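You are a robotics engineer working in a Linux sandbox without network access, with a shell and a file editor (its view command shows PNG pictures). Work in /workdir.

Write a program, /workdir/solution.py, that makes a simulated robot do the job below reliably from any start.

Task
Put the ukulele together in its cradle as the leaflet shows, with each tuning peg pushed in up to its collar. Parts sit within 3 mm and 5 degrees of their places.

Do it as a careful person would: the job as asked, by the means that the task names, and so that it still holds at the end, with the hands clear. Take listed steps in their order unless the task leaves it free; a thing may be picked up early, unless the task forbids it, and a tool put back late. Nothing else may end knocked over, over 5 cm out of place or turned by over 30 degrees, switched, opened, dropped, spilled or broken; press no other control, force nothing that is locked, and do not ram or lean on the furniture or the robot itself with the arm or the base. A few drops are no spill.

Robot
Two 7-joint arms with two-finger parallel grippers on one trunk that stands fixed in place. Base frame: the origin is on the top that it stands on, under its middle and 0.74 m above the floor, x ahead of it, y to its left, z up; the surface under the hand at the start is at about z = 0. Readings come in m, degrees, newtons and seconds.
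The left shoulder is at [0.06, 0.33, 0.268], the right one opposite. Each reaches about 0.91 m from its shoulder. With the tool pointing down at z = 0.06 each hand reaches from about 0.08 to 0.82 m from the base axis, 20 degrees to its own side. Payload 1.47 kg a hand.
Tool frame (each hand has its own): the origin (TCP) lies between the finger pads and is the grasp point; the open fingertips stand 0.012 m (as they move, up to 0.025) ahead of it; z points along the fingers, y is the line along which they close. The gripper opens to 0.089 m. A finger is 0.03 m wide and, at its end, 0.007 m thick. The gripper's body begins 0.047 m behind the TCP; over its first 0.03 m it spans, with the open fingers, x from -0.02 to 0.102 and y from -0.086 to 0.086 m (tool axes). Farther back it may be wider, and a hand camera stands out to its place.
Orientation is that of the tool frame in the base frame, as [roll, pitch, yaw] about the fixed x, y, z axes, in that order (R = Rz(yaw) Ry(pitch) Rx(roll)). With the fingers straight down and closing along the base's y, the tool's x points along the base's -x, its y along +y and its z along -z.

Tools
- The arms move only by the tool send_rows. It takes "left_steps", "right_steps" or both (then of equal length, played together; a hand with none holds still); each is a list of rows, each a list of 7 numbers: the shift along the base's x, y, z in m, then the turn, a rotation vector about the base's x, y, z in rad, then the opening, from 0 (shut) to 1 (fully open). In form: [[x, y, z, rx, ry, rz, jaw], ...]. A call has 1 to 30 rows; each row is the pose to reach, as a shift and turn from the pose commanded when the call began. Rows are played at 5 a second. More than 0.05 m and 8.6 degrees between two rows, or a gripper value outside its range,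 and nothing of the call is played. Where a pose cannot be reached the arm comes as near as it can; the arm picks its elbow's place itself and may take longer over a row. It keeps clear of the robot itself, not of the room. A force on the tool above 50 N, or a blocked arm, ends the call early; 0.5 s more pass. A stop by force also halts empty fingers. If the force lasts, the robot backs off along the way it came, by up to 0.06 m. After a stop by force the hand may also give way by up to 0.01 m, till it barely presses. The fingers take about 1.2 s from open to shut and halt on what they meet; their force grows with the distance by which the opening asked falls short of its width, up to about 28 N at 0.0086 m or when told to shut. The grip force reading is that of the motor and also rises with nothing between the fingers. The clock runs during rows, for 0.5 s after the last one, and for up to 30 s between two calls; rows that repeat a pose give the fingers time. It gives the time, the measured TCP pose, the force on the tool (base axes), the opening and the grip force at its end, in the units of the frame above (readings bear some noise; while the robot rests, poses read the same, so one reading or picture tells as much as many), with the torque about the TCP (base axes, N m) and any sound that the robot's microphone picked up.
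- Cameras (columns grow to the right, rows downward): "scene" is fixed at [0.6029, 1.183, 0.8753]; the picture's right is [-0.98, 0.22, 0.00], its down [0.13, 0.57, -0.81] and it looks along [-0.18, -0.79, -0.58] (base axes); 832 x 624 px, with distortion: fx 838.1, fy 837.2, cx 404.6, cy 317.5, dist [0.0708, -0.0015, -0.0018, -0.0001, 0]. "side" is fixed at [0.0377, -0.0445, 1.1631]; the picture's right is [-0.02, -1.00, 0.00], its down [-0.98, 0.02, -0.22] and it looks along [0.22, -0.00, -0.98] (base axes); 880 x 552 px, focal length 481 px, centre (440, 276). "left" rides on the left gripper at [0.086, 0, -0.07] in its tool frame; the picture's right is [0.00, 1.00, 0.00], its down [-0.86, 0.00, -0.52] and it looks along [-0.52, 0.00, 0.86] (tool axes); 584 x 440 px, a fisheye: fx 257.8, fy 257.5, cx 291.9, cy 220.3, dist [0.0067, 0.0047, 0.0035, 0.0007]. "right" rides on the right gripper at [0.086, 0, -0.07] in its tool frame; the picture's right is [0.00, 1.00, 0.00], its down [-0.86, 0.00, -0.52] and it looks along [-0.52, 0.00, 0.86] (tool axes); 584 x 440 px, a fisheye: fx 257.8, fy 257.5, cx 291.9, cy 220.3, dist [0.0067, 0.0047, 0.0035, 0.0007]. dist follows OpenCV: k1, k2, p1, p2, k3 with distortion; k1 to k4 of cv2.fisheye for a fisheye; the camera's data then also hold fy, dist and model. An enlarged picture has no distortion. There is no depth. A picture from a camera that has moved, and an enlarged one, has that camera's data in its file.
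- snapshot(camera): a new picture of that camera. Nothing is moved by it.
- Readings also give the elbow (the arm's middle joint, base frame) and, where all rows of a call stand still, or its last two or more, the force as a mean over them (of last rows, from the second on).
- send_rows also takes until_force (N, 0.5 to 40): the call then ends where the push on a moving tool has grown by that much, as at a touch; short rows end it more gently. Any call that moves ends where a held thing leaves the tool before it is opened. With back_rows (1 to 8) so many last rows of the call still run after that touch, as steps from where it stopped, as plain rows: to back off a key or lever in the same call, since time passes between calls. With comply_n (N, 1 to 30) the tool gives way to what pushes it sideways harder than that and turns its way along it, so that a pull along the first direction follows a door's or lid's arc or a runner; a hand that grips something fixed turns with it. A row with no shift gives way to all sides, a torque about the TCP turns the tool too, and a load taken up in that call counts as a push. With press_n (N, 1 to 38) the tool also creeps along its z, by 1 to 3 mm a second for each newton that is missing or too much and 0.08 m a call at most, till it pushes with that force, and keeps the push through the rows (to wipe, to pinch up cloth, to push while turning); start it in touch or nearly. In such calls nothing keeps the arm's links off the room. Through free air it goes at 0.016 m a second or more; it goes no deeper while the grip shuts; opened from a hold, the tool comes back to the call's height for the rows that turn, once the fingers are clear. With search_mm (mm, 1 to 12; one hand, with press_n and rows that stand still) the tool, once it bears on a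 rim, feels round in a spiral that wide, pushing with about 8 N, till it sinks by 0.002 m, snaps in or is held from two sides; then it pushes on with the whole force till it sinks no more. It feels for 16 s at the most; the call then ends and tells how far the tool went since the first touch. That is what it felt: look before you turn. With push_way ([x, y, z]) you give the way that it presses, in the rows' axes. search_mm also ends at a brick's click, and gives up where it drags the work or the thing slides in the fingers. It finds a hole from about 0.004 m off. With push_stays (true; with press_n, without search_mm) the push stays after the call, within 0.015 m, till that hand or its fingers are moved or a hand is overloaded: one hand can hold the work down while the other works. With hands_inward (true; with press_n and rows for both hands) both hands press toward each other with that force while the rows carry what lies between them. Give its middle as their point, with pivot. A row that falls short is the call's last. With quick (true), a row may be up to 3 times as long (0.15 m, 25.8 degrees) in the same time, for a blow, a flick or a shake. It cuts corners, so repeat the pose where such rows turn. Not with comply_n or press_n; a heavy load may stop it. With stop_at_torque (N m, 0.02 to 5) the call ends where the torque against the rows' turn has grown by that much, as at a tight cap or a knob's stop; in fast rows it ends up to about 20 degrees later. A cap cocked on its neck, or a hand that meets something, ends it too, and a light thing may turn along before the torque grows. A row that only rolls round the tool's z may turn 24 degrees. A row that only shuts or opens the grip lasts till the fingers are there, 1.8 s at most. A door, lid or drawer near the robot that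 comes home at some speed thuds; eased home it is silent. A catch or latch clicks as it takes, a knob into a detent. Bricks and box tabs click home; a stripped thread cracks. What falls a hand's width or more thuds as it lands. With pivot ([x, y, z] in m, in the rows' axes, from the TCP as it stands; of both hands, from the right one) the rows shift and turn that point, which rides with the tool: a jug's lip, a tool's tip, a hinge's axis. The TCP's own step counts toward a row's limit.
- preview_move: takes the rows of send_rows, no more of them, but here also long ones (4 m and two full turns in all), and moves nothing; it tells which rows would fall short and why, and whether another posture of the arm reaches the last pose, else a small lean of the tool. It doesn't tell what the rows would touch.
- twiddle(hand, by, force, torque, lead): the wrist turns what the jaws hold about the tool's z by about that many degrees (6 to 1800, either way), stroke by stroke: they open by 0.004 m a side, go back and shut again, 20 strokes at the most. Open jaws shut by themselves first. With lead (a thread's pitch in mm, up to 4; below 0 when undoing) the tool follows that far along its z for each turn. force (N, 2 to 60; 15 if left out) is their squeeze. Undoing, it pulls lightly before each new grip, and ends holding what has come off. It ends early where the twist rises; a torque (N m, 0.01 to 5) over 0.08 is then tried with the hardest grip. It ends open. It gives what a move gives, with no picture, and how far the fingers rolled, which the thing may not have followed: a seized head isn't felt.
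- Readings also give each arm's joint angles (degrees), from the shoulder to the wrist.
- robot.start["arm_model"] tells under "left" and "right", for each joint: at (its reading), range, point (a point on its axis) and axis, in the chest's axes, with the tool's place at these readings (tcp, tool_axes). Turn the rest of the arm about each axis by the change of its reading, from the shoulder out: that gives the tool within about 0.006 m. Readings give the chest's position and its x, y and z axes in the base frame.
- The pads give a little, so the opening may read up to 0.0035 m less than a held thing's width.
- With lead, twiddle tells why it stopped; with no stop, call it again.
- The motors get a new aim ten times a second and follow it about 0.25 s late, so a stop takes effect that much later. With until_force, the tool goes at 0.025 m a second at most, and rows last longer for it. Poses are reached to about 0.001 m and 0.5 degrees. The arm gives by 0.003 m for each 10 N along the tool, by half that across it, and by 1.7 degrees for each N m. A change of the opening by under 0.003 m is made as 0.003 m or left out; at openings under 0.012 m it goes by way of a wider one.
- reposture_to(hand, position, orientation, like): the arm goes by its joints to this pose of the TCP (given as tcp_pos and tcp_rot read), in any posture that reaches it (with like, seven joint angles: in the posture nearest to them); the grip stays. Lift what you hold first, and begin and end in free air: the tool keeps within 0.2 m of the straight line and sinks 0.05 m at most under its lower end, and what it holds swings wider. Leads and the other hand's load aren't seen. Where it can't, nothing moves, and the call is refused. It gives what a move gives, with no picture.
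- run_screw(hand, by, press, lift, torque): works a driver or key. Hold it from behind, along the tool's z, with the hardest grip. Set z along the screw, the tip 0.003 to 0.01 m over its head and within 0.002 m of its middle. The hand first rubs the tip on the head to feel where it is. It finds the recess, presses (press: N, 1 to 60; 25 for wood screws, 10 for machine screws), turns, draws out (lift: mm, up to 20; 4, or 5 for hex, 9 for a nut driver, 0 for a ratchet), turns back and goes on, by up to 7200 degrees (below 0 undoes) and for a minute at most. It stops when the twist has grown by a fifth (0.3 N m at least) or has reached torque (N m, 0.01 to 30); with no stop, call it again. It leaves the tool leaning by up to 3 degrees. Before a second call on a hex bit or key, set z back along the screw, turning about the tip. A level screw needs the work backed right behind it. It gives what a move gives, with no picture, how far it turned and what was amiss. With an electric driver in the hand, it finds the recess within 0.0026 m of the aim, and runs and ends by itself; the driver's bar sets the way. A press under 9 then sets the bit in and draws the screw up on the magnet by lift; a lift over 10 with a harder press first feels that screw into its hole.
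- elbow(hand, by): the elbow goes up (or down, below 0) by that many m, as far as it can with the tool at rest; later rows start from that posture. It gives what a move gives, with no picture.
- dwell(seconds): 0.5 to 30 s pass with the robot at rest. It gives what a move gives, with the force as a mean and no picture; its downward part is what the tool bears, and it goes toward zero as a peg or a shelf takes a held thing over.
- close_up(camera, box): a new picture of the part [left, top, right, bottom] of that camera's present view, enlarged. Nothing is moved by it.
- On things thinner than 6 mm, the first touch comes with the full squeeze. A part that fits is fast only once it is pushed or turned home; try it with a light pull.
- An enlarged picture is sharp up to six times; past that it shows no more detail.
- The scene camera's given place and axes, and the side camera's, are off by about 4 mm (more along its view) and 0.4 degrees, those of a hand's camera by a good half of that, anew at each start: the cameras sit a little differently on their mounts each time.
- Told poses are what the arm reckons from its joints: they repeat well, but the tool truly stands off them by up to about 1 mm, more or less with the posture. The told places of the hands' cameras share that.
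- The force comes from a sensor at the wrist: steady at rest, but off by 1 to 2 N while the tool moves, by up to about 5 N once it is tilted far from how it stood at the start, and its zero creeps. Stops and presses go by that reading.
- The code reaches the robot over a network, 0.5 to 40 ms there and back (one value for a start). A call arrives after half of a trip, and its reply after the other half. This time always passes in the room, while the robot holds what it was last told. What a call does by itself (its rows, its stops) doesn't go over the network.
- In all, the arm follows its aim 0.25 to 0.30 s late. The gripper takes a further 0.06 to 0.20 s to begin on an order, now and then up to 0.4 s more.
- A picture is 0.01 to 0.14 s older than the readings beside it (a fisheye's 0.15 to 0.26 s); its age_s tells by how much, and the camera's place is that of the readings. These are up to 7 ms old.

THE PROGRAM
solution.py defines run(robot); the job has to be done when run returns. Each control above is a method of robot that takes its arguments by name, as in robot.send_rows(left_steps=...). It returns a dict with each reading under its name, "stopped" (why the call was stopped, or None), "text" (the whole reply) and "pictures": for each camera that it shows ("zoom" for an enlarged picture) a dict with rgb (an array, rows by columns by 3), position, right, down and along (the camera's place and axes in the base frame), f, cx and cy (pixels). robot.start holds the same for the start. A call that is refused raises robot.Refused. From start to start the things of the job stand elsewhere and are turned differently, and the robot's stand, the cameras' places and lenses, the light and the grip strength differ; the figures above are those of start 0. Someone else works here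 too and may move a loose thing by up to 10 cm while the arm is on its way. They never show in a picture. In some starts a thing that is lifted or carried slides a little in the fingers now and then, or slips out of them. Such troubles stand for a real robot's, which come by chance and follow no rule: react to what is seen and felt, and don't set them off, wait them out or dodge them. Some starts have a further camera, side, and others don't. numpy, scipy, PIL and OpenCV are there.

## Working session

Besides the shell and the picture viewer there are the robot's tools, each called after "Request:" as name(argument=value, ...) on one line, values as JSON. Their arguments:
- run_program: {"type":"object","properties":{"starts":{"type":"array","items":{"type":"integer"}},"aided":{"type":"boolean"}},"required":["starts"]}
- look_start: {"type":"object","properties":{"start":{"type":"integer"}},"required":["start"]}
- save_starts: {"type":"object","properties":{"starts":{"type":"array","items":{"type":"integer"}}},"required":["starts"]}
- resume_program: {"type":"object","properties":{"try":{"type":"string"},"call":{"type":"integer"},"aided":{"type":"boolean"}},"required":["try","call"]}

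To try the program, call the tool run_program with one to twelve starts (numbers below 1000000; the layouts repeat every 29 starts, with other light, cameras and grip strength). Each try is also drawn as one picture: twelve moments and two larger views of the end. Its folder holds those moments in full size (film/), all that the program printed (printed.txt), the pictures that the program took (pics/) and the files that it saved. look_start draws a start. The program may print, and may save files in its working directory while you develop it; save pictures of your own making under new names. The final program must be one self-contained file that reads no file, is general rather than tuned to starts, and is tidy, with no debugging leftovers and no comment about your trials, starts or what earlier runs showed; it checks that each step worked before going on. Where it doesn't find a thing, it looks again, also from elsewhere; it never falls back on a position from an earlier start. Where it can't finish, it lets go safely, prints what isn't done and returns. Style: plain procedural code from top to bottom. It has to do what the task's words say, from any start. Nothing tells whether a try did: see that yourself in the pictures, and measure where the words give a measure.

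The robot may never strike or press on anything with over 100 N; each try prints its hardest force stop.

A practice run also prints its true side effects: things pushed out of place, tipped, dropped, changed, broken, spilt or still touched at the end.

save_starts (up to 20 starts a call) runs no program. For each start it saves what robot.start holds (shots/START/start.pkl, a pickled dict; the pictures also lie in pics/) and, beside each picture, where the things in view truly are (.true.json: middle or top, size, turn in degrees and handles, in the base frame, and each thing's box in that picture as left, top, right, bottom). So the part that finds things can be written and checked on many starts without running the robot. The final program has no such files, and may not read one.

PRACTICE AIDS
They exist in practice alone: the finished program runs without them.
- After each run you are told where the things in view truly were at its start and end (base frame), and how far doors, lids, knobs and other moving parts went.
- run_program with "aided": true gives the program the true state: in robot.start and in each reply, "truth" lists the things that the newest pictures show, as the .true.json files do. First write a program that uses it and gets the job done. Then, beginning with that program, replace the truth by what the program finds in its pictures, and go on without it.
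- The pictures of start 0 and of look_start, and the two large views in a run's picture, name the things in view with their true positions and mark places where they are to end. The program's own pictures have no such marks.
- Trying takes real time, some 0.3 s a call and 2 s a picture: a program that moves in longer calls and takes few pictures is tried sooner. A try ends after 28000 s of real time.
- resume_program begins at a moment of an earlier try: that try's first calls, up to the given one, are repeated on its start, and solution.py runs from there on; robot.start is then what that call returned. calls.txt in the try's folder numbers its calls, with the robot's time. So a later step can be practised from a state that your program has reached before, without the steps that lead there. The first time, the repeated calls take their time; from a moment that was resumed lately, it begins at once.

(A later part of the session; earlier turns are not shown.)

```bash
cd /workdir && cat src/i_plan.py src/j_pick.py
```

```text
# ---------------------------------------------------------------- choosing a grip

# Where each part may be pinched: (middle of the pinch, turn of the closing line from the part's y,
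# width, half length and half height of the faces pinched, handicap), all in mm and degrees.
PINCHES = {
    "brace": [((x, 0, -8), 0, 10, 16, 8, abs(x) / 20) for x in (0, 25, -25, 46, -46)],
    "neck": [((x, 0, -5), 0, 44.3 - 0.046 * x, 16, 5, abs(x - 130) / 8) for x in (130, 105, 155)],
    "soundboard": [((-51.65, 0, 3.2), 0, 62.2, 2, 3.2, 0)],
    "rosette": [((0, 0, -2), 0, 57.8, 3, 2, 0)],
    "bridge": [((0, 0, -4.5), 0, 24, 16, 4.5, 0), ((0, 0, -4.5), 90, 72, 12, 4.5, 1.5),
               ((20, 0, -4.5), 0, 24, 16, 4.5, 1.5), ((-20, 0, -4.5), 0, 24, 16, 4.5, 1.5)],
    "saddle": [((0, 0, -8), 0, 4, 19, 8, 0), ((0, 0, -8), 90, 39, 2, 8, 1.5)],
    "string guide": [((0, 0, -8), 0, 6, 18, 8, 0), ((0, 0, -8), 90, 36, 3, 8, 1.5)],
    "fretboard": [((x, 0, -2.7), 0, 40.7 - 0.048 * x, 16, 2.7, abs(x) / 25) for x in (0, 30, -30, 60, -60)],
    "peg": [((-19.5, 0, 0), 0, 21, 6, 4, 0), ((-0.8, 0, 0), 90, 54.5, 3, 3, 1.5)],
}


@functools.lru_cache(maxsize=None)
def grips_for(name):
    """All ways to hold a part: the pose of the tool in the part's frame, the width, and how poor the hold is."""
    grips = []
    for middle, closing, width, length, height, handicap in PINCHES[name]:
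        face = np.array(corners(np.linspace(-length, length, 13), [0], np.linspace(-height, height, 17))) * MM
        leans = range(0, 360, 15) if closing else [*range(-45, 46, 15), 180]
        for side, lean, aside in itertools.product((0, 180), leans, (0, 5, -5, 10, -10, 15, -15)):
            axes = turn("z", side) @ turn("y", lean) @ POINTING_DOWN
            across, _, along = apply(inv(axes), face).T / MM
            for depth in np.linspace(along.min(), along.max(), 9)[2:] + 0.01:
                covered = (np.abs(across - aside) < 15) & (along < depth)
                if covered.mean() > 0.15:
                    pinch = shift_mm(*middle) @ turn("z", closing) @ axes
                    cost = handicap + 3 * (1 - covered.mean()) + 0.006 * aside ** 2 + 0.02 * abs(aside)
                    grips.append(Record(tool=pinch @ shift_mm(aside, 0, depth - fingertip(width)), width=width, cost=cost))
    return grips


def obstacles_near(cell, thing, pose):
    """Points on everything that the gripper could meet when it holds the thing at the pose."""
    points = np.vstack([cell.stand.skin] + [apply(place, model.skin) for model, place in screens_for(cell, thing)])
    box = thing.kind.model.box
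    away = (apply(inv(pose), points) @ box[:, :3].T + box[:, 3]).max(axis=1)
    tall = points[:, 2] > apply(pose, thing.kind.hull)[:, 2].min() + np.where(away < 0.03, -0.012, 0)
    return np.vstack([points[tall & (away < 0.03)], thinned(points[tall & (away < 0.2)], 9 * MM)])


def crowding(cell, obstacles, tool, width, spare):
    """What it costs that things are near the gripper at this pose; infinite if it would touch one."""
    gripper = gripper_model(width, spare)
    hull = apply(tool, gripper.hull)
    floor = hull[:, 2].min() / MM
    if floor < 0.6 or hull[:, 0].max() > cell.far[0] - 0.01 or hull[:, 1].min() < cell.near[1] + 0.01:
        return np.inf
    clear = distance_to(gripper, apply(inv(tool), obstacles)).min(initial=1) / MM
    return np.inf if clear < 0.6 else 0.25 * max(0, 3 - min(clear, floor)) ** 2 + 0.03 * max(0, 10 - clear)


def clutter(cell, tool, width, spare):
    """The share of the fingers' room that no picture shows to be empty."""
    spots = corners(np.linspace(-16, 16, 7), [side * (width / 2 + spare + out) for side in both(1) for out in (2, 8)],
                    [fingertip(width) - 2])
    return np.mean(np.nan_to_num(table_shows(cell.views, apply(tool, np.array(spots) * MM))).max(axis=0) < 0.4)


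def tilt_of(tool):
    return np.arccos(np.clip(-tool[2, 2], -1, 1)) / DEG


def comfort(cell, arm, tool, known):
    """The best posture for a tool pose, remembered in known for all poses that are much the same."""
    if any(hand is arm and np.all(np.less(gap(tool, pose), extent)) for hand, pose, extent in cell.balked):
        return np.inf, None
    key = arm.name, *np.round(tool[:3] * [8, 8, 8, 40]).ravel()
    if key not in known:
        cost, joints = best_posture(cell, arm, tool)
        if cost < np.inf:
            above, lifted = best_posture(cell, arm, shift(z=0.1) @ tool, joints)
            cost = max(cost, above) if above < np.inf and bend_between(joints, lifted) < 60 else np.inf
        known[key] = cost + 0.4 * (gap(arm.tool, tool)[1] > 20 or gap(arm.tool, tool)[0] > 120), joints
    return known[key]


def plan_grip(cell, thing, onward, arms):
    """The cheapest way to pick the thing up, or None.

    onward(arm, grip, limit) gives the cost and the particulars of what follows, if that costs less than limit.
    """
    obstacles, known, options = obstacles_near(cell, thing, thing.pose), {}, []
    for twin, grip in itertools.product(thing.kind.twins, grips_for(thing.name)):
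        tool = thing.pose @ twin @ grip.tool
        if tilt_of(tool) < 50:
            options.append((grip.cost + (tilt_of(tool) / 25) ** 2, grip, twin, tool))
    best = Record(cost=14, arm=None)
    for cost, grip, twin, tool in sorted(options, key=lambda option: option[0]):
        near = None
        for arm in arms if cost < best.cost else ():
            strain, joints = comfort(cell, arm, tool, known)
            if cost + strain < best.cost:
                near = near or min((crowding(cell, obstacles, tool, grip.width, spare) + handicap, spare)
                                   for spare, handicap in ((4.5, 0), (2, 1)))
            if near and cost + strain + near[0] < best.cost:
                rest, goal = onward(arm, grip, best.cost - cost - strain - near[0])
                if goal and cost + strain + near[0] + rest < best.cost:
                    total = cost + strain + near[0] + rest + 2 * clutter(cell, tool, grip.width, near[1]) ** 0.5
                    if total < best.cost:
                        best = Record(cost=total, arm=arm, grip=grip, twin=twin, tool=tool, joints=joints,
                                      spare=near[1], goal=goal)
    return best if best.arm else None


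def to_places(cell, thing, places):
    """An onward step for plan_grip: to set the thing at one of the places, each (handicap, pose)."""
    known, crowds, nearby = {}, {}, {}

    def onward(arm, grip, limit):
        goal = None
        for number, (handicap, pose) in enumerate(places):
            tool = pose @ grip.tool
            cost = handicap + (tilt_of(tool) / 15) ** 2
            if cost < limit:
                strain, joints = comfort(cell, arm, tool, known)
                spot, key = tuple(np.round(apply(pose, thing.kind.middle), 2)), (number, id(grip))
                if cost + strain < limit and key not in crowds:
                    if spot not in nearby:
                        nearby[spot] = obstacles_near(cell, thing, pose)
                    crowds[key] = crowding(cell, nearby[spot], tool, grip.width, 3)
                if cost + strain < limit and cost + strain + crowds[key] < limit:
                    limit, goal = cost + strain + crowds[key], Record(pose=pose, joints=joints)
        return limit, goal

    return onward


def seats_of(thing):
    return [(0, thing.host.pose @ thing.seat @ twin) for twin in thing.kind.twins]


def free_places(cell, thing):
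    """Poses in which the thing would stand upright on bare table, away from all else and easy to reach."""
    taken = [apply(pose, thinned(model.skin, 0.01)) for model, pose in screens_for(cell, thing)]
    taken += [apply(final_pose(part), thinned(part.kind.model.skin, 0.01)) for part in cell.things if part.host]
    spots = cell.bare[np.all(np.round(cell.bare[:, :2] * 100) % 2 == 0, axis=1)]
    radius = thing.kind.size / 2 + 0.02
    bareness = np.sum(cdist(spots, cell.bare) < radius, axis=1) / (np.pi * (radius * 100) ** 2)
    clear = cdist(spots[:, :2], np.vstack(taken)[:, :2]).min(axis=1) - thing.kind.size / 2
    reach = cdist(spots[:, :2], [arm.shoulder[:2] for arm in cell.arms]).min(axis=1)
    cost = 30 * np.maximum(0, 0.95 - bareness) + 100 * np.maximum(0, 0.05 - clear) + ((reach - 0.38) / 0.15) ** 2
    cost += norm(spots - centre_of(thing)) + 30 * np.maximum(0, 0.18 - spots[:, 0])
    places = []
    for _ in range(3):
        spot = spots[np.argmin(cost)]
        for heading, twin in itertools.product(range(0, 360, 30), thing.kind.twins[:4]):
            stand = shift(*-thing.kind.middle[:2], -thing.kind.hull[:, 2].min())
            places.append((cost.min(), shift(*spot) @ turn("z", heading) @ stand @ twin))
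        cost[norm(spots - spot) < 0.12] = np.inf
    return places


def final_pose(thing):
    return final_pose(thing.host) @ thing.seat if thing.host else thing.pose


# ---------------------------------------------------------------- picking up

SURE = 0.42


def refit(cell, thing, views, doubt, frame=None, host=None):
    """The thing as the views show it near where it was thought to be; with a host, both are fitted together."""
    screens = screens_for(cell, thing, host)
    guess = guess_of(thing.kind.model, thing.pose, doubt, frame)
    hosts = [guess_of(host.kind.model, host.pose, spread((1.5, 1.5, 0.5), (0.2, 0.2, 0.5)), guess.frame)] if host else []
    fits = [fit(hosts + [start], views, screens, 2.5) for start in (guess, rough_fit(guess, views, screens, 20))]
    return max(fits, key=lambda guesses: sum(each.score for each in guesses))


def lying_flat(kind, pose):
    """The nearest pose in which a thing lies flat on the table."""
    upmost = pose[:3, np.argmax(np.abs(pose[2, :3]))]
    level = nudged(pose, np.r_[0, 0, 0, np.cross(upmost * np.sign(upmost[2]), UP)])
    return shift(z=-apply(level, kind.hull)[:, 2].min()) @ level


def locate(cell, thing, views):
    best, = refit(cell, thing, views, spread(3, (8, 8, 5) if thing.kind.size < 0.1 else 3))
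    flat = lying_flat(thing.kind, best.pose)
    if gap(best.pose, flat)[0] < 4 and gap(best.pose, flat)[1] < 12 and thing.name != "peg":
        flat, = fit([guess_of(best.model, flat, spread((3, 3, 0.3), (0.05, 0.05, 5)))], views, screens_for(cell, thing), 2)
        best = flat if flat.score > best.score - 0.1 else best
    dbg("locate", thing.name, best.score, pstr(best.pose), "moved", gap(thing.pose, best.pose))
    dbg_show("locate", views, thing.kind.model, best.pose, screens_for(cell, thing))
    if best.score < SURE:
        miss(cell, thing, f"the {thing.name} is not where it was seen")
    thing.pose = best.pose


def hover_over(tool):
    return shift(z=0.025) @ tool @ shift(z=-0.03)


def inspect(cell, thing, plan):
    """Measure a lying thing from two places on the way to its grip."""
    arm, near = plan.arm, hover_over(plan.tool)
    park(cell, other_arm(cell, arm))
    set_jaw(cell, arm, FULL_OPENING)
    asides = [raised(arm, near @ shift(x, y, -0.03)) for x, y in ((0, 0.07), (0, -0.07), (-0.07, 0), (0.05, 0), (0, 0))]
    roomy = []
    for pose in asides:
        cost, joints = best_posture(cell, arm, pose, plan.joints)
        roomy.append(min(room_aloft(cell, arm, joints)[0], 0.02) if cost < np.inf else -1)
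    travel(cell, arm, asides[np.argmax(roomy)], plan.joints)
    views = [picture(cell, arm, apply(thing.pose, thing.kind.hull))]
    move(cell, arm, raised(arm, near))
    move(cell, arm, near)
    locate(cell, thing, views + [picture(cell, arm, apply(thing.pose, thing.kind.hull))])


def vantage(cell, point, heading=None):
    """A comfortable way to point a tool down at a place, its camera looking as nearly as may be toward the heading."""
    best = Record(cost=np.inf)
    for arm, turning, lean in itertools.product(cell.arms, range(0, 360, 30), (0, 20, -20)):
        tool = looking(*point, turning, lean)
        cost, joints = best_posture(cell, arm, raised(arm, hover_over(tool)))
        cost += abs(lean) / 20 + (0 if heading is None else 2 * abs(wrapped((turning - heading) * DEG)))
        if cost < best.cost and room_aloft(cell, arm, joints)[0] > 0.005:
            best = Record(cost=cost, arm=arm, joints=joints, tool=shift(z=-0.025) @ raised(arm, hover_over(tool)) @ shift(z=0.03))
    if best.cost == np.inf:
        raise RuntimeError("no arm can look there")
    return best


def grasp(cell, thing, plan):
    arm, width = plan.arm, plan.grip.width
    closing = plan.tool[:3, 1]
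    above = shift(*0.022 * unit(UP - closing * closing[2])) @ plan.tool
    set_jaw(cell, arm, width + 2 * plan.spare)
    move(cell, arm, above)
    glide(cell, arm, plan.tool, 2.5, until_force=6)
    if gap(arm.tool, plan.tool)[0] > 2:
        cell.balked.append((arm, plan.tool, (12, 10)))
        glide(cell, arm, above)
        raise RuntimeError(f"the fingers met something beside the {thing.name}")
    set_jaw(cell, arm, 0)
    send(cell, arm, np.zeros((3, 6)))
    dbg("grasped", arm.opening, width, arm.force)
    if not width - 4.5 < arm.opening < width + 2 or arm.opening < 1:
        set_jaw(cell, arm, width + 2 * plan.spare)
        move(cell, arm, above)
        raise RuntimeError(f"the fingers missed the {thing.name}")
    thing.pose = thing.pose @ plan.twin
    slide = step_between(inv(plan.grip.tool), inv(arm.tool) @ thing.pose)
    arm.load, arm.hold = thing, shift(slide[0], 0, slide[2]) @ inv(plan.grip.tool)
    arm.least_opening = max(arm.opening - 6, arm.opening / 2)
    move(cell, arm, shift(z=0.03) @ arm.tool, 6)


def release(cell, arm):
    """Open the fingers a little and draw them up."""
    arm.load = None
    set_jaw(cell, arm, max(arm.opening + 7, 13))
    move(cell, arm, shift(z=0.02) @ arm.tool @ shift(z=-0.02), 8)


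def set_down(cell, arm, pose, joints):
    """Stand the load on the table at the pose, and let go."""
    tool = pose @ inv(arm.hold)
    travel(cell, arm, shift(z=0.02) @ tool, joints)
    glide(cell, arm, shift(z=-0.003) @ tool, 1, until_force=3)
    release(cell, arm)


def choose_grip(cell, thing, aside):
    """A grip that takes the thing to its seat, or failing that (or if it is to go aside) to a free place."""
    plan = None if aside else plan_grip(cell, thing, to_places(cell, thing, seats_of(thing)), cell.arms)
    if plan:
        plan.direct = True
    if not plan or plan.cost > 8:
        detour = plan_grip(cell, thing, to_places(cell, thing, free_places(cell, thing)), cell.arms)
        if detour and (not plan or detour.cost + 2.5 < plan.cost):
            plan, detour.direct = detour, False
    dbg("plan", thing.name, *([plan.arm.name, plan.direct, plan.cost, plan.grip.cost, plan.grip.width, plan.spare, pstr(plan.grip.tool), plan.joints.round()] if plan else []))
    return plan


def pick_up(cell, thing, aside=False):
    """Look closely at the thing, and take it as soon as the best grip is the one that the hand hovers over."""
    looked = None
    for _ in range(4):
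        plan = choose_grip(cell, thing, aside)
        if looked and not plan:
            break
        if looked and plan.arm is looked.arm and max(np.divide(gap(plan.tool, looked.tool), (40, 20))) < 1:
            grasp(cell, thing, plan)
            return plan
        looked = plan or vantage(cell, centre_of(thing))
        inspect(cell, thing, looked)
    raise RuntimeError(f"there is no grip on the {thing.name}")
```

```bash
cd /workdir && cat src/k_fit.py src/m_run.py; cat tmp/x5.py; cat dev/build.sh dev/xbuild.sh dev/ed.py
```

```text
# ---------------------------------------------------------------- fitting a part

HEADSTOCK_WIDTH = 56.1


def nearest_seat(thing):
    return min((pose for _, pose in seats_of(thing)), key=lambda pose: gap(pose, thing.pose)[1])


def way_in(thing):
    return nearest_seat(thing)[:3, 0] if thing.name == "peg" else -nearest_seat(thing)[:3, 2] * np.sign(thing.pose[2, 2])


def still_out(thing):
    """How far, in mm, each of the part's joints has yet to go in."""
    return (apply(nearest_seat(thing), thing.joints) - apply(thing.pose, thing.joints)) @ way_in(thing) / MM


def tool_at(arm, out):
    """The pose of the tool that holds its load in line with the seat, so many mm out of it."""
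    return shift(*-way_in(arm.load) * out * MM) @ nearest_seat(arm.load) @ inv(arm.hold)


def sight_seat(cell, arms, thing):
    """Measure a part and what it goes into in the same pictures, from the working hand and the watching one."""
    arm, seat = arms[0], nearest_seat(thing)
    around = (thing.joints[:, None] + np.array(corners(both(30), both(30), [0])) * MM).reshape(-1, 3)
    close = np.vstack([apply(thing.pose, around), apply(seat, around)])
    whole = np.vstack([close, apply(thing.pose, thing.kind.hull)])
    views = [picture(cell, each, points) for each in arms for points in ([close, whole] if thing.name == "neck" else [whole])]
    doubt = spread((3, 0.7, 2), (0.7, 6, 0.7)) if arm.load else spread(3, 3)
    pinch = arm.tool @ shift_mm(z=fingertip(arm.opening) - 4) if arm.load else None
    host, part = refit(cell, thing, views, doubt, pinch, thing.host)
    dbg("sight", len(arms), (host.score, part.score), "host", step_between(thing.host.pose, host.pose) / spread(1, 1), "part", step_between(inv(arm.tool) @ thing.pose, inv(arm.tool) @ part.pose) / spread(1, 1))
    dbg_show("host", views, host.model, host.pose, screens_for(cell, thing, thing.host))
    dbg_show("part", views, part.model, part.pose, screens_for(cell, thing, thing.host))
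    if min(host.score, part.score) < 0.3:
        raise RuntimeError(f"the {thing.name} cannot be made out at its seat")
    thing.host.pose, thing.pose, arm.hold = host.pose, part.pose, inv(arm.tool) @ part.pose


def feel_about(cell, arm, radius):
    """Slide the load round in a spiral under a light push, so that it finds its way in."""
    way, sideways, turns = way_in(arm.load), nearest_seat(arm.load)[:3, 1], np.linspace(0, 6 * np.pi, 27)
    ring = np.outer(np.cos(turns), sideways) + np.outer(np.sin(turns), np.cross(way, sideways))
    spiral = np.pad(ring * np.linspace(0.3, radius, 27)[:, None] * MM, ((0, 3), (0, 3)))
    send(cell, arm, spiral, press_n=3, push_way=way.tolist())


def engage(cell, arms, thing):
    """Start the held part into its seat."""
    arm = arms[0]
    for trial in range(6):
        move(cell, arm, tool_at(arm, thing.depth + 4), 5)
        sight_seat(cell, arms, thing)
        glide(cell, arm, tool_at(arm, thing.depth + 2), 1)
        glide(cell, arm, tool_at(arm, thing.depth - 4.5), 0.5, until_force=3)
        dbg("peck", still_out(thing), "of", thing.depth, step_between(nearest_seat(thing), thing.pose) / spread(1, 1))
        if still_out(thing).max() > thing.depth - 2.5:
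            feel_about(cell, arm, 1.2 + 0.2 * trial)
            dbg("felt", still_out(thing), arm.force, step_between(nearest_seat(thing), thing.pose) / spread(1, 1))
        sight_seat(cell, arms, thing)
        dbg("seen", still_out(thing), step_between(nearest_seat(thing), thing.pose) / spread(1, 1))
        if still_out(thing).max() < thing.depth - 2:
            return
        glide(cell, arm, shift(*-way_in(thing) * 6 * MM) @ arm.aim, 2)
    raise RuntimeError(f"the {thing.name} does not go in")


def back_up(cell, arm, peg, working):
    """Stand the free hand's shut fingers against what lies opposite the peg: the headstock, or the peg there."""
    seat, options = peg.host.pose @ peg.seat, []
    beyond = [apply(inv(seat) @ other.pose, other.kind.hull) / MM for other in named(cell, "peg") if other.fitted]
    face = max([HEADSTOCK_WIDTH] + [points[:, 0].max() for points in beyond if abs(points[:, 1].mean()) < 10])
    set_jaw(cell, arm, 0)
    for heading, along, outward in itertools.product((0, 90, 180, 270), (0, -15, 15, -30, 30), (0, 8, 16)):
        axes = turn("y", outward) @ turn("x", along) @ turn("z", heading) @ POINTING_DOWN @ shift_mm(z=7 - fingertip(0))
        fingers = apply(axes, gripper_model(0).skin) / MM
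        pose = seat @ shift_mm(face - fingers[fingers[:, 2] < 4, 0].min()) @ axes
        near = shift(*seat[:3, 0] * 7 * MM) @ pose
        cost, joints = best_posture(cell, arm, pose, beside=working)
        if cost < np.inf:
            above, joints = best_posture(cell, arm, raised(arm, near), joints, working)
            options.append((max(cost, above) + abs(along) / 40 + (outward / 12) ** 2, joints, near, pose))
    for cost, joints, near, pose in sorted(options, key=lambda option: option[0]):
        if cost < np.inf and way_cost(cell, arm, arm.joints, joints) < np.inf:
            dbg("backing", cost, pstr(inv(seat) @ pose), joints.round())
            travel(cell, arm, near, joints)
            glide(cell, arm, pose, 1, until_force=5)
            return
    raise RuntimeError("the free hand cannot back the headstock")


def squeeze(cell, arm, way, distance, most):
    """Push the hand by a distance (mm) toward the other, which holds its place, with so many newtons at most."""
    backer, shares = other_arm(cell, arm), np.array([[0.5], [1], [1]])
    start, home, rest, forces = arm.aim, backer.aim, arm.force, [0]
    for _ in range(60):
        gone = (arm.aim - start - backer.aim + home)[:3, 3] @ way / MM
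        dbg("squeeze", gone, forces[-1], arm.force, backer.force, step_between(home, backer.tool)[:3] / MM)
        if forces[-1] > most or gone > distance + 1.5:
            break
        ahead = (arm.aim - start)[:3, 3] @ way + np.clip((most - forces[-1]) / 8, 0.4, 1.5) * MM
        stopped = send(cell, arm, shares * step_between(arm.aim, shift(*way * ahead) @ start),
                       shares * step_between(backer.aim, home) * 0.7)
        forces.append(np.inf if stopped else (rest - arm.force) @ way)
    for _ in range(3):
        ease = np.r_[way, 0, 0, 0] * 0.12 * MM * max(0, (rest - arm.force) @ way)
        send(cell, arm, -shares * ease, shares * ease)
        dbg("eased", arm.force, backer.force)


def thumb(cell, arm, thing, forces):
    """Press a part home with the shut fingers."""
    x, z, heading = THUMB_SPOTS[thing.name]
    way = way_in(thing)
    spot = shift(z=(z + fingertip(0)) * MM) @ levelled(thing.pose @ shift_mm(x), apply(thing.pose, [x * MM, 0, 0])[2])
    tool = min((spot @ turn("z", heading + side) @ POINTING_DOWN for side in (0, 180)), key=lambda tool: gap(tool, arm.tool)[1])
    back = shift(*-way * 5 * MM) @ tool
    set_jaw(cell, arm, 0)
    travel(cell, arm, shift(z=0.02) @ back, arm.joints)
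    move(cell, arm, back, 5)
    glide(cell, arm, shift(*way * 4 * MM) @ tool, 1, until_force=3)
    dbg("touch", (tool - arm.tool)[:3, 3] @ way / MM)
    for force in forces:
        send(cell, arm, np.zeros((12, 6)), press_n=force, push_way=way.tolist())
        dbg("thumb", force, (tool - arm.tool)[:3, 3] @ way / MM, arm.force)
    glide(cell, arm, back, 3)
    glide(cell, arm, shift(z=0.03) @ back)
    set_jaw(cell, arm, FULL_OPENING)


def insert(cell, arm, thing, goal):
    way = goal.pose[:3, 0] if thing.name == "peg" else -UP
    ahead = shift(*-way * (thing.depth + 6) * MM) @ goal.pose
    travel(cell, arm, shift(z=0.035) @ ahead @ inv(arm.hold), goal.joints)
    near = thinned(thing.kind.model.point[cdist(thing.kind.model.point, thing.joints).min(axis=1) < 0.03], 0.005)
    arms = [arm, other_arm(cell, arm)] if watch(cell, other_arm(cell, arm), apply(ahead, near), goal.joints) else [arm]
    sight_seat(cell, arms, thing)
    engage(cell, arms, thing)
    glide(cell, arm, shift(*way_in(thing) * (still_out(thing).max() + 5) * MM) @ arm.aim, 1, until_force=6)
    dbg("fed", still_out(thing), arm.force)
    for force in (5, 10, 15, 2) if thing.name not in ("brace", "soundboard", "rosette") else ():
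        send(cell, arm, np.zeros((12, 6)), press_n=force, push_way=way.tolist())
        dbg("pressed", force, still_out(thing), arm.force)
    release(cell, arm)
    set_jaw(cell, arm, FULL_OPENING)
    sight_seat(cell, arms, thing)
    dbg("RESULT", thing.name, still_out(thing), step_between(np.eye(4), inv(nearest_seat(thing)) @ thing.pose) / spread(1, 1))
    park(cell, other_arm(cell, arm))
    if thing.name in THUMB_SPOTS and still_out(thing).max() > 0.8:
        thumb(cell, arm, thing, (8, 15, 22, 30, 3) if thing.name == "peg" else (8, 15, 3))
        sight_seat(cell, [arm], thing)
        dbg("RESULT2", thing.name, still_out(thing), step_between(np.eye(4), inv(nearest_seat(thing)) @ thing.pose) / spread(1, 1))
    if still_out(thing).max() > 4 and thing.name not in ("peg", "saddle", "string guide"):
        raise ValueError("not in")


THUMB_SPOTS = {"neck": (8, 0, 90), "peg": (-43, -6, 0)}


# ---------------------------------------------------------------- the job

# The steps of the leaflet: the part, what it goes into, its pose there, how deep it goes in,
# and the points of it that are joined (mm).
STEPS = [
    ("brace", "body", shift_mm(-19.7, 0, 0) @ turn("z", 90), 13, corners(both(60), [0], [-8])),
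    ("neck", "body", shift_mm(120.15, 0, 3.35), 36, [(-8, 0, -39)]),
    ("soundboard", "body", shift_mm(0, 0, 3.3), 6.7, corners((-80, 80), both(55), [0])),
    ("rosette", "soundboard", shift_mm(45.16, 0, 4), 8, corners(both(16), both(16), [-8])),
    ("bridge", "soundboard", shift_mm(-51.65, 0, 9) @ turn("z", 90), 8.4, corners(both(28), [0], [-9])),
    ("saddle", "bridge", shift_mm(0, 0, 10), 6, corners(both(18), [0], [-8])),
    ("string guide", "neck", shift_mm(175.7, 0, 9) @ turn("z", 90), 7, corners(both(16), [0], [-8])),
    ("fretboard", "neck", shift_mm(71, 0, 5.4), 5.8, corners((-50.7, 57.6), [0], [-5.4])),
] + [("peg", "neck", shift_mm(x, 28.05 * side, -14.5) @ turn("z", -90 * side), 26.5, [(24, 0, 0)])
     for side in both(1) for x in (216.4, 261.2)]


def new_cell(robot):
    """Everything that the program knows about the robot and the table."""
    arms = []
    for name in HANDS:
        model = robot.start["arm_model"][name]
        sign = np.sign(model["axis"][0][2])
        arms.append(Record(name=name, signs=np.array([sign, 1] * 3 + [sign]), limits=np.array(model["range"]),
                           shoulder=np.add(model["point"][0], robot.start["chest position"]),
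                           parked=np.array([0, -22, 0, 110, 0, 92, 0.0]), 
                           aim=np.eye(4), mount=np.eye(4), jaw=FULL_OPENING, load=None, table=None))
    things = [Record(name=name, kind=KINDS[name], pose=None, strayed=True, host=None)
              for name in ("leaflet", "body", "rack", "holder")]
    for name, host, seat, depth, joints in STEPS:
        host = next(thing for thing in things if thing.name == host)
        things.append(Record(name=name, kind=KINDS[name], pose=None, strayed=True, host=host, seat=seat,
                             depth=depth, joints=np.array(joints) * MM, fitted=False))
    cell = Record(robot=robot, arms=arms, things=things, stand=stand_model(arms), views=[], balked=[], misses=[],
                  near=np.array([-0.1, -0.55]), far=np.array([0.7, 0.7]))
    take_readings(cell, robot.start)
    return cell


def run(robot):
    cell = new_cell(robot)
    survey(cell)
    for thing in [thing for thing in cell.things if thing.host]:
        for attempt in range(4):
            try:
                if thing.strayed:
                    find_again(cell, thing)
                plan = pick_up(cell, thing)
                if not plan.direct:
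                    set_down(cell, plan.arm, plan.goal.pose, plan.goal.joints)
                    continue
                insert(cell, plan.arm, thing, plan.goal)
                break
            except (RuntimeError, robot.Refused) as trouble:
                dbg("TROUBLE", trouble)
                if any(arm.load for arm in cell.arms):
                    return
        else:
            if thing.name in ("neck", "soundboard", "bridge"):
                return


def old_cell(robot):
    robot.start = dict(robot.start, arm_model={'left': {'at': [48.31, -5.53, 6.06, 100.57, 0.6, 84.96, -125.78], 'range': [[-175.0, 175.0], [-116.0, 118.0], [-175.0, 175.0], [-3.0, 181.0], [-175.0, 175.0], [-95.0, 178.0], [-175.0, 175.0]], 'point': [[0.06, 0.33, 0.0], [0.06, 0.33, 0.0], [0.0412, 0.3511, 0.2917], [0.0716, 0.3086, 0.2967], [0.2741, 0.0256, 0.3436], [0.2741, 0.0256, 0.3436], [0.3185, -0.0361, 0.2466]], 'axis': [[0.0, 0.0, -1.0], [0.7467, 0.6651, 0.0], [0.0641, -0.072, -0.9953], [0.8124, 0.583, 0.0102], [-0.5815, 0.8087, 0.0884], [0.8119, 0.5838, -0.0002], [0.0004, -0.0003, 1.0]], 'slides': [False, False, False, False, False, False, False], 'tcp': [0.3184, -0.036, 0.0968], 'tool_axes': [[-1.0, 0.0011, 0.0004], [0.0011, 1.0, 0.0003], [-0.0004, 0.0003, -1.0]]}, 'right': {'at': [-64.8, -23.12, 38.2, 128.14, 14.91, 71.04, 146.17], 'range': [[-175.0, 175.0], [-116.0, 118.0], [-175.0, 175.0], [-3.0, 181.0], [-175.0, 175.0], [-95.0, 178.0], [-175.0, 175.0]], 'point': [[0.06, -0.33, 0.0], [0.06, -0.33, 0.0], [0.011, -0.2259, 0.2695], [0.0565, -0.2464, 0.2857], [0.3568, -0.4238, 0.2451], [0.3568, -0.4238, 0.2451], [0.4199, -0.4661, 0.1481]], 'axis': [[0.0, 0.0, 1.0], [0.9048, 0.4258, 0.0], [-0.1672, 0.3553, 0.9197], [0.4689, 0.8492, -0.2429], [0.7854, -0.5267, -0.3253], [0.5571, 0.8305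, 0.0004], [-0.0001, 0.0005, -1.0]], 'slides': [False, False, False, False, False, False, False], 'tcp': [0.4199, -0.466, -0.0017], 'tool_axes': [[-1.0, 0.0005, 0.0001], [0.0005, 1.0, 0.0005], [-0.0001, 0.0005, -1.0]]}}); robot.start.update(robot.dwell(seconds=0.5)); robot.start['chest position'] = [-0.0001, -0.0001, 0.2681]
    cell = new_cell(robot); cell.near, cell.far = np.reshape([-0.06, -0.62, 0.77, 0.6], (2, 2))
    for arm in cell.arms: arm.mount = nudged(np.eye(4), np.array({'left': [0.21, 0.9, -2.34, 0.0, -0.39, -0.22], 'right': [-2.66, 2.52, -4.26, -0.09, 0.11, 0.1]}[arm.name]) * spread(1, 1))
    for name, pose in [('peg', [[0.9999953848271396, 0.0027900096846837606, 0.0012025682416706104, 0.2610261134742352], [-0.002792862963243317, 0.9999932735840599, 0.0023775413991250377, -0.20687601169086275], [-0.0011959267891671925, -0.0023808890346634416, 0.99999645055696, 0.04749036822866069], [0.0, 0.0, 0.0, 1.0]]), ('neck', [[-0.0022899253034761253, 0.9999970667919804, 0.0007890814434307223, 0.32002928747493303], [-0.9999963877639418, -0.002288811784305519, -0.001409184045796352, 0.009303266527170034], [-0.0014073738534592878, -0.0007923055192860174, 0.9999986957745552, 0.06252613450330893], [0.0, 0.0, 0.0, 1.0]]), ('leaflet', [[0.07667566519458315, 0.9970554654397621, -0.0011140932024224538, 0.5475648294263519], [-0.9970559467422306, 0.0766750119502135, -0.0006177445966453621, -0.07448137319583654], [-0.0005305025167217465, 0.001158179230568546, 0.9999991885936457, 3.786667853343528e-05], [0.0, 0.0, 0.0, 1.0]]), ('body', [[0.004608254482035275, 0.9999871931586238, 0.0020922498381977257, 0.32015160682403804], [-0.9999890827323934, 0.004609861547488778, -0.0007639323020277928, 0.130149157740444], [-0.0007735675005449987, -0.002088706602091538, 0.9999975194459509, 0.059593916417633445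], [0.0, 0.0, 0.0, 1.0]]), ('rack', [[0.9999997835414501, 0.0002999607851909593, -0.0005856112896551113, 0.35357228497182186], [-0.0002992848156249278, 0.9999992893053239, 0.0011540439540708078, -0.40961715651913383], [0.0005859570413948933, -0.0011538684397012736, 0.9999991626206338, 0.004104839841951674], [0.0, 0.0, 0.0, 1.0]]), ('holder', [[0.0026364071690211243, -0.9999965207382737, -8.870504090924309e-05, 0.23429190375168524], [0.9999962963598331, 0.0026363466148057835, 0.0006759756959552982, -0.09940384704496677], [-0.0006757394868246141, -9.048685954859124e-05, 0.9999997675941104, 0.011730039621882526], [0.0, 0.0, 0.0, 1.0]]), ('brace', [[-0.9999996018670524, 0.0008870463405627701, -9.702849355626024e-05, 0.32003739238417994], [-0.0008772679298401291, -0.9971817952506392, -0.07501798198901176, 0.14933341680837786], [-0.00016329947379467564, -0.07501786700189589, 0.9971821764170148, 0.05948281513689114], [0.0, 0.0, 0.0, 1.0]]), ('soundboard', [[0.0004960907035048793, 0.9999998769189289, 7.49304989998475e-06, 0.3205386864128553], [-0.9999998738818744, 0.0004960901152938098, 7.829959429584735e-05, 0.13127920562140746], [7.82958674306994e-05, -7.5318926557391065e-06, 0.9999999969065149, 0.06277267242547478], [0.0, 0.0, 0.0, 1.0]]), ('rosette', [[0.27195689078977875, 0.962309367651716, -0.0003612225163543181, 0.32101713422078454], [-0.9623087485348446, 0.271957126008762, 0.0010927517327931212, 0.08542039228464984], [0.0011498022663818505, 5.042622399996973e-05, 0.9999993377057532, 0.0659448237916632], [0.0, 0.0, 0.0, 1.0]]), ('bridge', [[0.9999875102155409, -0.0036409497649174663, 0.0034238717438968102, 0.3203403666610329], [0.003629996727195592, 0.9999882920932333, 0.003199812527347767, 0.18281636543231292], [-0.0034354820141948303, -0.003187343919154282, 0.9999890190907457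, 0.0713707840653771], [0.0, 0.0, 0.0, 1.0]]), ('saddle', [[0.9999890649929419, -0.0041683378646225205, 0.002120107069537786, 0.32049683995441614], [0.004169312663118975, 0.9999912046026745, -0.00045557568040849517, 0.18289938558781033], [-0.002118189428994906, 0.0004644100879374276, 0.9999976487956432, 0.0817070330670411], [0.0, 0.0, 0.0, 1.0]]), ('string guide', [[-0.9999721912696682, 0.006480659064895754, -0.0036902229497042943, 0.3197894501745918], [0.00650147094397909, 0.9999628698745623, -0.005655948000854986, -0.16570429872571157], [0.003653431660580797, -0.005679782593406568, -0.9999771959933843, 0.05685060670006066], [0.0, 0.0, 0.0, 1.0]]), ('fretboard', [[-0.0023061285329575017, 0.9999973210973834, -0.00019892019823878688, 0.3206629328586377], [-0.9999973350340035, -0.0023061069608262728, 0.00010860743785559449, -0.060843444434049834], [0.00010814841565304509, 0.00019917013083455899, 0.9999999743175908, 0.06794936881591153], [0.0, 0.0, 0.0, 1.0]]), ('peg', [[0.9936378861492012, 0.10364069151998248, -0.044072193843825, 0.3919437737490555], [-0.10529449548393041, 0.9937518426000495, -0.03701816513275573, -0.4213936818118], [0.03996023560656786, 0.04142321076728903, 0.998342274563185, 0.010463246597265188], [0.0, 0.0, 0.0, 1.0]]), ('peg', [[0.9999538302640607, -0.00048386211061785206, 0.009597042132271595, 0.39391050660775956], [0.000989451274989616, 0.9986074061574655, -0.052747221288245875, -0.38212670353430533], [-0.009558154968669857, 0.05275428176854156, 0.998561779475202, 0.019758817151544636], [0.0, 0.0, 0.0, 1.0]]), ('peg', [[0.9999316420235186, -0.00042067986401659544, 0.011684789625788573, 0.3140791613168308], [0.0009263880956420468, 0.9990613578321735, -0.04330756390791063, -0.38204049472859664], [-0.011655603169427898, 0.0433154281404851, 0.9989934537321861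, 0.019709503105922812], [0.0, 0.0, 0.0, 1.0]])]:
        t = next(t for t in cell.things if t.name == name and t.strayed); t.pose, t.strayed = np.array(pose), False
    return cell


def run(robot):
    cell = old_cell(robot); L, arm = cell.arms
    thing = named(cell, "peg")[0]; arm.load, arm.hold, arm.jaw, arm.least_opening = thing, inv(arm.tool) @ thing.pose, 0, 12
    arms = [arm, L]
    back_up(cell, L, thing, [arm.joints, best_posture(cell, arm, tool_at(arm, 10), arm.joints)[1]])
    sight_seat(cell, arms, thing)
    glide(cell, arm, tool_at(arm, thing.depth + 1), 1)
    way = way_in(thing)
    squeeze(cell, arm, way, 12, 16)
    sight_seat(cell, arms, thing)
    dbg("seen", still_out(thing), step_between(nearest_seat(thing), thing.pose) / spread(1, 1))
    arm.load = None
    set_jaw(cell, arm, 30)
    behind = thing.pose @ shift_mm(-28 - 15 - 3 - inv(arm.hold)[0, 3] / MM) @ inv(arm.hold)
    move(cell, arm, behind, 5)
    set_jaw(cell, arm, 0)
    move(cell, arm, shift(z=-0.003) @ behind, 5)
    sight_seat(cell, arms, thing)
    dbg("seen", still_out(thing), step_between(nearest_seat(thing), thing.pose) / spread(1, 1))
    out = still_out(thing).max()
    squeeze(cell, arm, way, out + 3, 38)
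    move(cell, arm, shift(*-way * 0.005) @ arm.tool, 5)
    thing.pose = nearest_seat(thing)
    move(cell, L, shift(*way * 0.005) @ L.tool, 5)
    for a in arms: move(cell, a, shift(z=0.04) @ a.tool); set_jaw(cell, a, 60)
    sight_seat(cell, arms, thing)
    dbg("seen", still_out(thing), step_between(nearest_seat(thing), thing.pose) / spread(1, 1))
#!/bin/bash
# build.sh [final]: concatenates src/ into solution.py; the dev build keeps dbg lines and adds the logger
cd /workdir
if [ "$1" = final ]; then cat src/*.py | grep -vE '^\s*dbg(_show)?\(' > solution.py; else cat src/*.py dev/logger.py > solution.py; fi
python3 -m py_compile solution.py && rm -rf __pycache__ && wc -l solution.py
#!/bin/bash
# xbuild.sh exp.py: src + an experiment (redefining run) + logger -> solution.py
cd /workdir; cat src/*.py "$1" dev/logger.py > solution.py; python3 -m py_compile solution.py && rm -rf __pycache__
import re,glob
def sub(a,b):
    P=[p for p in glob.glob('/workdir/src/*.py') if a in open(p).read()];assert len(P)==1,(a,P)
    s=open(P[0]).read();assert s.count(a)==1,(a,s.count(a));open(P[0],'w').write(s.replace(a,b))
def fn(name,new):
    """replace (or with new='' delete) a top-level function"""
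    for p in glob.glob('/workdir/src/*.py'):
        s=open(p).read();m=re.search(r'^def %s\(.*?(^\n\n|\Z)'%name,s,re.S|re.M)
        if m:
            open(p,'w').write(s[:m.start()]+(new.strip('\n')+'\n'+m.group(1) if new else '')+s[m.end():]);return
    raise KeyError(name)
```

```bash
cd /workdir && cat dev/logger.py dev/show.py dev/lg.py dev/fromshow.py; cat dev/mock.py dev/mk.sh dev/mock_extra.py; ls runs | tail -12
```

```text
# development wrapper
import pickle as _pk, time as _time, traceback as _tb
_LOG, _TXT, _SHOW = [], [], []


def _fmt(x):
    if isinstance(x, (np.ndarray, float, np.floating)) or (isinstance(x, tuple) and x and isinstance(x[0], (float, np.floating))):
        return str(np.round(x, 2).tolist()).replace(', ', ' ')
    return str(x)


def dbg(*a):
    _TXT.append('[%d] ' % (len(_LOG) - 1) + ' '.join(map(_fmt, a)))


def dbg_show(tag, views, model, pose, screens):
    names = {id(k.model): n for n, k in KINDS.items()}; names[id(CRADLE)] = 'cradle'
    _SHOW.append((len(_LOG) - 1, tag, [(v.call, v.pose.copy()) for v in views], names[id(model)], pose, [(names[id(m)], p) for m, p in screens if id(m) in names]))


def pstr(T):
    return _fmt(T[:3, 3] / MM) + _fmt(Rotation.from_matrix(T[:3, :3]).as_euler('xyz', degrees=True))


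_picture = picture


def picture(*a, **k):
    v = _picture(*a, **k); v.call = len(_LOG) - 1
    return v


class _Proxy:
    def __init__(self, robot):
        self._r = robot; self.start = robot.start; self.Refused = robot.Refused
        _LOG.append(('start', {}, {k: v for k, v in robot.start.items() if k != 'pictures'}))

    def __getattr__(self, name):
        def call(**kw):
            try:
                r = getattr(self._r, name)(**kw)
            except self._r.Refused as e:
                _LOG.append((name, kw, {'refused': str(e)})); dbg('REFUSED', name, e); raise
            _LOG.append((name, kw, {k: v for k, v in r.items() if k != 'pictures'}))
            if name != 'close_up':
                for l in r['text'].split('\n'):
                    if not l.startswith(('clock:', 'left_', 'right_', 'chest ', 'left joints', 'right joints', 'head pan', 'stops so far', 'hardest press')): dbg('SAYS', l.split('; the commanded')[0].replace('the force on the tool changed by as much as was asked','touch')[:170])
            return r
        return call


_run = run


def run(robot):
    t0 = _time.time(); c0 = _time.process_time()
    try:
        _run(_Proxy(robot))
    except Exception:
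        dbg(_tb.format_exc()); raise
    finally:
        dbg('real', _time.time() - t0, 'cpu', _time.process_time() - c0)
        _pk.dump(_LOG, open('log.pkl', 'wb')); _pk.dump(_SHOW, open('show.pkl', 'wb')); open('dbg.txt', 'w').write('\n'.join(_TXT) + '\n')
# show.py run start call[:tag] ... : draws the fits logged at these calls
from t7 import *
def loadview(n,s,call,pose,_c={}):
    d=rundir(n,s)
    if d not in _c:
        L=pickle.load(open(d+'/log.pkl','rb'));F=sorted(glob.glob(d+'/pics/*_zoom.png'),key=lambda f:int(f.split('/')[-1].split('_')[0]))
        I=[i for i,(name,kw,r) in enumerate(L) if name=='close_up' and 'refused' not in r];_c[d]=L,dict(zip(I[::-1],F[::-1]))
    L,F=_c[d];c=load(F[call]);c.update(hand=L[call][1]['camera'],tag='wide',i=call);v=mk(c)
    if pose is not None: v.pose=pose
    r=[x[2] for x in L[:call+1] if 'left_tcp_pos' in x[2]][-1];v.tools={}
    for h in HANDS:
        T=shift(*r[h+'_tcp_pos']);T[:3,:3]=Rotation.from_euler('xyz',r[h+'_tcp_rot'],degrees=True).as_matrix();v.tools[h]=T
        v.screens.append((gripper_model(round(r[h+'_opening']*1e3),0,2),T))
    return v
def entries(n,s):
    M=lambda a:CRADLE if a=='cradle' else KINDS[a].model
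    for call,tag,vs,name,pose,scr in pickle.load(open(rundir(n,s)+'/show.pkl','rb')):
        yield Record(call=call,tag=tag,name=name,model=M(name),pose=pose,screens=[(M(a),p) for a,p in scr],views=lambda vs=vs:[loadview(n,s,c,p) for c,p in vs])
if __name__=='__main__':
    n=int(sys.argv[1]);ims=[];lab=[]
    for a in sys.argv[2:]:
        s,calls=a.split(':');s=int(s);E=list(entries(n,s))
        for c in calls.split(','):
            raw=c.endswith('r');c=int(c.rstrip('r'));e=[x for x in E if x.call==c]
            for v in (e[0].views() if e else [loadview(n,s,c,None)]):
                ims.append(draw(v,[] if raw else [(x.model,x.pose) for x in e],screens=[(x.model,x.pose) for x in e]+([q for q in e[0].screens if all(q[0] is not x.model for x in e)] if e else [])));lab.append(f'{s}:{v.i}')
    k=len(ims);sheet(ims,min(k,3) if k<=6 else 4 if k<=12 else 6,500 if k<=6 else 400 if k<=12 else 300,labels=lab)
# lg.py run start from to [hand]: prints the calls
import sys,pickle,numpy as np
n,s,a,b=map(int,sys.argv[1:5]);L=pickle.load(open('/workdir/runs/%03d_start%d/log.pkl'%(n,s),'rb'))
f=lambda x,d=0:' '.join(f'{v:.{d}f}' for v in x)
for i in range(a,min(b+1,len(L))):
    name,kw,r=L[i]
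    if name=='close_up': continue
    h=kw.get('hand') or ('left' if 'left_steps' in kw else 'right' if 'right_steps' in kw else None)
    if h is None: continue
    o={k:v for k,v in kw.items() if k not in('hand','position','orientation','like','push_way') and 'steps' not in k}
    t=f'{i} {name[:4]} {h[0]} '+(f"like[{f(kw['like'])}] " if 'like' in kw else f"n{len(kw[h+'_steps'])}[{f(np.array(kw[h+'_steps'][-1][:3])*1e3,1)}] " if name=='send_rows' else '')+(str(o) if o else '')
    if 'refused' in r: print(t,'REFUSED',r['refused'][:60]);continue
    print(t,f"p[{f(np.array(r[h+'_tcp_pos'])*1e3,1)}]",f"q[{f(r[h+'_joint angles'])}]" if '-f' not in sys.argv else f"r[{f(r[h+'_tcp_rot'],1)}] F[{f(r[h+'_wrist_force'],1)}] M[{f(r[h+'_moment'],2)}] o{r[h+'_opening']*1e3:.1f}",(r.get('stopped') or '')[:50])
# fromshow.py run start call: prints python that rebuilds a cell from show.pkl (for experiments with resume_program)
import sys,pickle,numpy as np,re
n,s,c=map(int,sys.argv[1:4]);d='/workdir/runs/%03d_start%d/'%(n,s)
L=pickle.load(open(d+'log.pkl','rb'));E=[e for e in pickle.load(open(d+'show.pkl','rb')) if e[0]==c]
T=[(e[3],e[4].tolist()) for e in E[::-1]]+[(a,p.tolist()) for a,p in E[0][5] if a!='cradle']
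txt=open(d+'dbg.txt').read();num=lambda t:list(map(float,re.findall(r'-?[\d.]+',t)))
M={h:num(re.search('calibrated %s \\S+ (\\[.*?\\]\\[.*?\\])'%h,txt).group(1)) for h in('left','right')}
print(f'''

def old_cell(robot):
    robot.start = dict(robot.start, arm_model={L[0][2]['arm_model']!r}); robot.start.update(robot.dwell(seconds=0.5)); robot.start['chest position'] = {L[0][2]['chest position']!r}
    cell = new_cell(robot); cell.near, cell.far = np.reshape({num(re.search('table (.*)',txt).group(1))}, (2, 2))
    for arm in cell.arms: arm.mount = nudged(np.eye(4), np.array({M!r}[arm.name]) * spread(1, 1))
    for name, pose in {T!r}:
        t = next(t for t in cell.things if t.name == name and t.strayed); t.pose, t.strayed = np.array(pose), False
    return cell
''')
print('resume call',c-sum('refused' in x[2] for x in L[:c+1]),file=sys.stderr)
# kinematic stand-in for the robot, with perfect vision: checks planning on all layouts.  mock.py half [layouts] [-v]
from t7 import *
from tab import truth
for _f in sorted(glob.glob('/workdir/src/[e-z]*.py')): exec(compile(open(_f).read(),_f,'exec'))
import time,traceback
VERB='-v' in sys.argv
OUT=[]
def dbg(*a):
    t=' '.join(str(np.round(x,2).tolist()) if isinstance(x,(np.ndarray,float)) else str(x) for x in a)
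    if VERB: print(t[:200])
    if a[0]=='plan' and len(a)>2: OUT.append(f"{a[1][:3]}:{a[2][0]}{'' if a[3] in (True,'seat') else '*'+str(a[3])[:1]}{a[4]:.0f}")
    elif a[0] in ('TROUBLE','plan'): OUT.append('<'+t+'>')
def dbg_show(*a): pass
class Refused(Exception): pass
class Mock:
    Refused=Refused
    def __init__(s,n):
        s.start=pickle.load(open(f'/workdir/shots/{n}/start.pkl','rb'));s.r={k:v for k,v in s.start.items() if k.startswith(HANDS)};s.n=0;s.held={}
    def put(s,h,T,q):
        s.r[h+'_tcp_pos']=T[:3,3].tolist();s.r[h+'_tcp_rot']=Rotation.from_matrix(T[:3,:3]).as_euler('xyz',degrees=True);s.r[h+'_joint angles']=q
    def arm(s,h): return s.cell.arms[HANDS.index(h)]
    def dwell(s,**k): s.n+=1;return dict(s.r)
    def reposture_to(s,hand,position,orientation,like):
        s.n+=1;T=shift(*position);T[:3,:3]=Rotation.from_euler('xyz',orientation,degrees=True).as_matrix();s.put(hand,T,like);return dict(s.r)
    def send_rows(s,**k):
        s.n+=1;h='left' if 'left_steps' in k else 'right';a=s.arm(h);R=np.array(k[h+'_steps']);assert len(R)<=30
        d=np.diff(np.vstack([np.zeros(7),R]),axis=0);assert norm(d[:,:3]).max()<=.05 and norm(d[:,3:6]).max()<=8.6*DEG
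        T=nudged(a.aim,R[-1,:6]);ld=a.load
        if ld is not None and 'until_force' in k:
            P=T@a.hold;S=min((p for _,p in seats_of(ld)),key=lambda p:gap(p,P)[1]);w=S[:3,0] if ld.name=='peg' else -UP;o=(P-S)[:3,3]@w
            if gap(S,P)[0]<15 and o>0: T=shift(*-w*o)@T
            T=shift(z=max(0,-apply(P,ld.kind.hull)[:,2].min()))@T
        J=postures(a,T,0,1);st=None
        if not len(J) or bend_between(a.joints,J).min()>100: st='mock: falls short'
        else: s.put(h,T,J[norm(J-a.joints).argmin()])
        s.r[h+'_opening']=R[-1,6]*.089 if R[-1,6]>0 else s.held.get(h,0)*1e-3
        if R[-1,6]>0: s.held.pop(h,None)
        return dict(s.r,stopped=st)
def true_pose(t):
    n=NAMES[t['name']];k=KINDS[n];yaw=t['yaw']+(90 if n in('brace','bridge','saddle','string guide','peg') else 0);R=turn('z',yaw)
    if n in('saddle','string guide','brace') and t['tilt']>60: R=R@turn('x',90)
    if n=='leaflet': return shift(*t['centre'][:2])@R@shift(0,-.0965)
    return shift(*t['centre'])@R@shift(*-k.middle)
def survey(cell):
    cell.robot.cell=cell;tr=truth(LAY);b=[t for t in tr if t['name']=='ukulele body'][0]['centre']
    sweep(cell)
    for t in tr:
        th=[x for x in cell.things if x.name==NAMES[t['name']] and x.pose is None]
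        if th: th[0].pose=true_pose(t)
    for x in cell.things:
        if x.name=='rack': x.pose=shift(b[0]+.035,b[1]-.54,.0045)
        if x.name=='holder': x.pose=shift(b[0]-.0855,b[1]-.2305,.012)@turn('z',-90)
        if x.name=='body': x.pose=shift(b[0],b[1],.06)@turn('z',-90)
    cell.things=[x for x in cell.things if x.pose is not None]
    for x in cell.things: x.strayed=False
    cell.near=np.array([-.06,b[1]-.755]);cell.far=np.array([b[0]+.45,b[1]+.47])
    g=np.array(corners(np.arange(-6,int(cell.far[0]*100))/100,np.arange(int(cell.near[1]*100),int(cell.far[1]*100))/100,[0]))
    occ=np.vstack([apply(p,thinned(m.skin,.008)) for m,p in screens_for(cell)]+[corners([b[0]+.155],np.arange(b[1]-.42,b[1]+.12,.005),[0])])
    from scipy.spatial import cKDTree
    cell.bare=g[(cKDTree(occ[:,:2]).query(g[:,:2])[0]>.008)&(cdist(g[:,:2],[(0,0),(.06,.33),(.06,-.33)]).min(1)>.065)]
    for a in cell.arms[::-1]: circle_over(cell,[a],apply(named(cell,'body')[0].pose,KINDS['body'].hull))
    circle_over(cell,cell.arms,apply(named(cell,'rack')[0].pose,KINDS['rack'].hull))
def picture(*a,**k): return None
def locate(*a,**k): pass
def clutter(*a): return 0
def sight_seat(*a,**k): pass
_set_jaw=set_jaw
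def set_jaw(cell,arm,opening):
    f=sys._getframe(1).f_locals
    if opening==0 and 'width' in f: cell.robot.held[arm.name]=f['width']
    _set_jaw(cell,arm,opening)
if os.path.exists('/workdir/dev/mock_extra.py'): exec(open('/workdir/dev/mock_extra.py').read())
if __name__=='__main__':
  lays=[int(a) for a in sys.argv[2:] if a.isdigit()] or range(29)
  for LAY in lays[int(sys.argv[1])::2]:
    OUT.clear();t0=time.time();m=Mock(LAY)
    try: run(m)
    except Exception: print(traceback.format_exc()[-600:])
    print(LAY,f'{time.time()-t0:.0f}s',m.n,' '.join(k for k,_ in itertools.groupby(OUT))[:420],flush=True)
#!/bin/bash
cd /workdir/dev; (timeout 560 python3 mock.py 0 "$@" & timeout 560 python3 mock.py 1 "$@"; wait) 2>&1 | tail -40
_route=route
def route(cell,arm,goal):
    try: return _route(cell,arm,goal)
    except RuntimeError:
        print('NOWAY',arm.name,arm.joints.round(),goal.round(),room(cell,arm,np.linspace(arm.joints,goal,12),True).round(3), 'other',other_arm(cell,arm).joints.round(), other_arm(cell,arm).tool[:3,3].round(2))
        raise
013_start43
013_start46
014_start29
015_start43
016_start39
016_start43
016_start46
017_start39
017_start43
017_start46
018_start46
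019_start46
```

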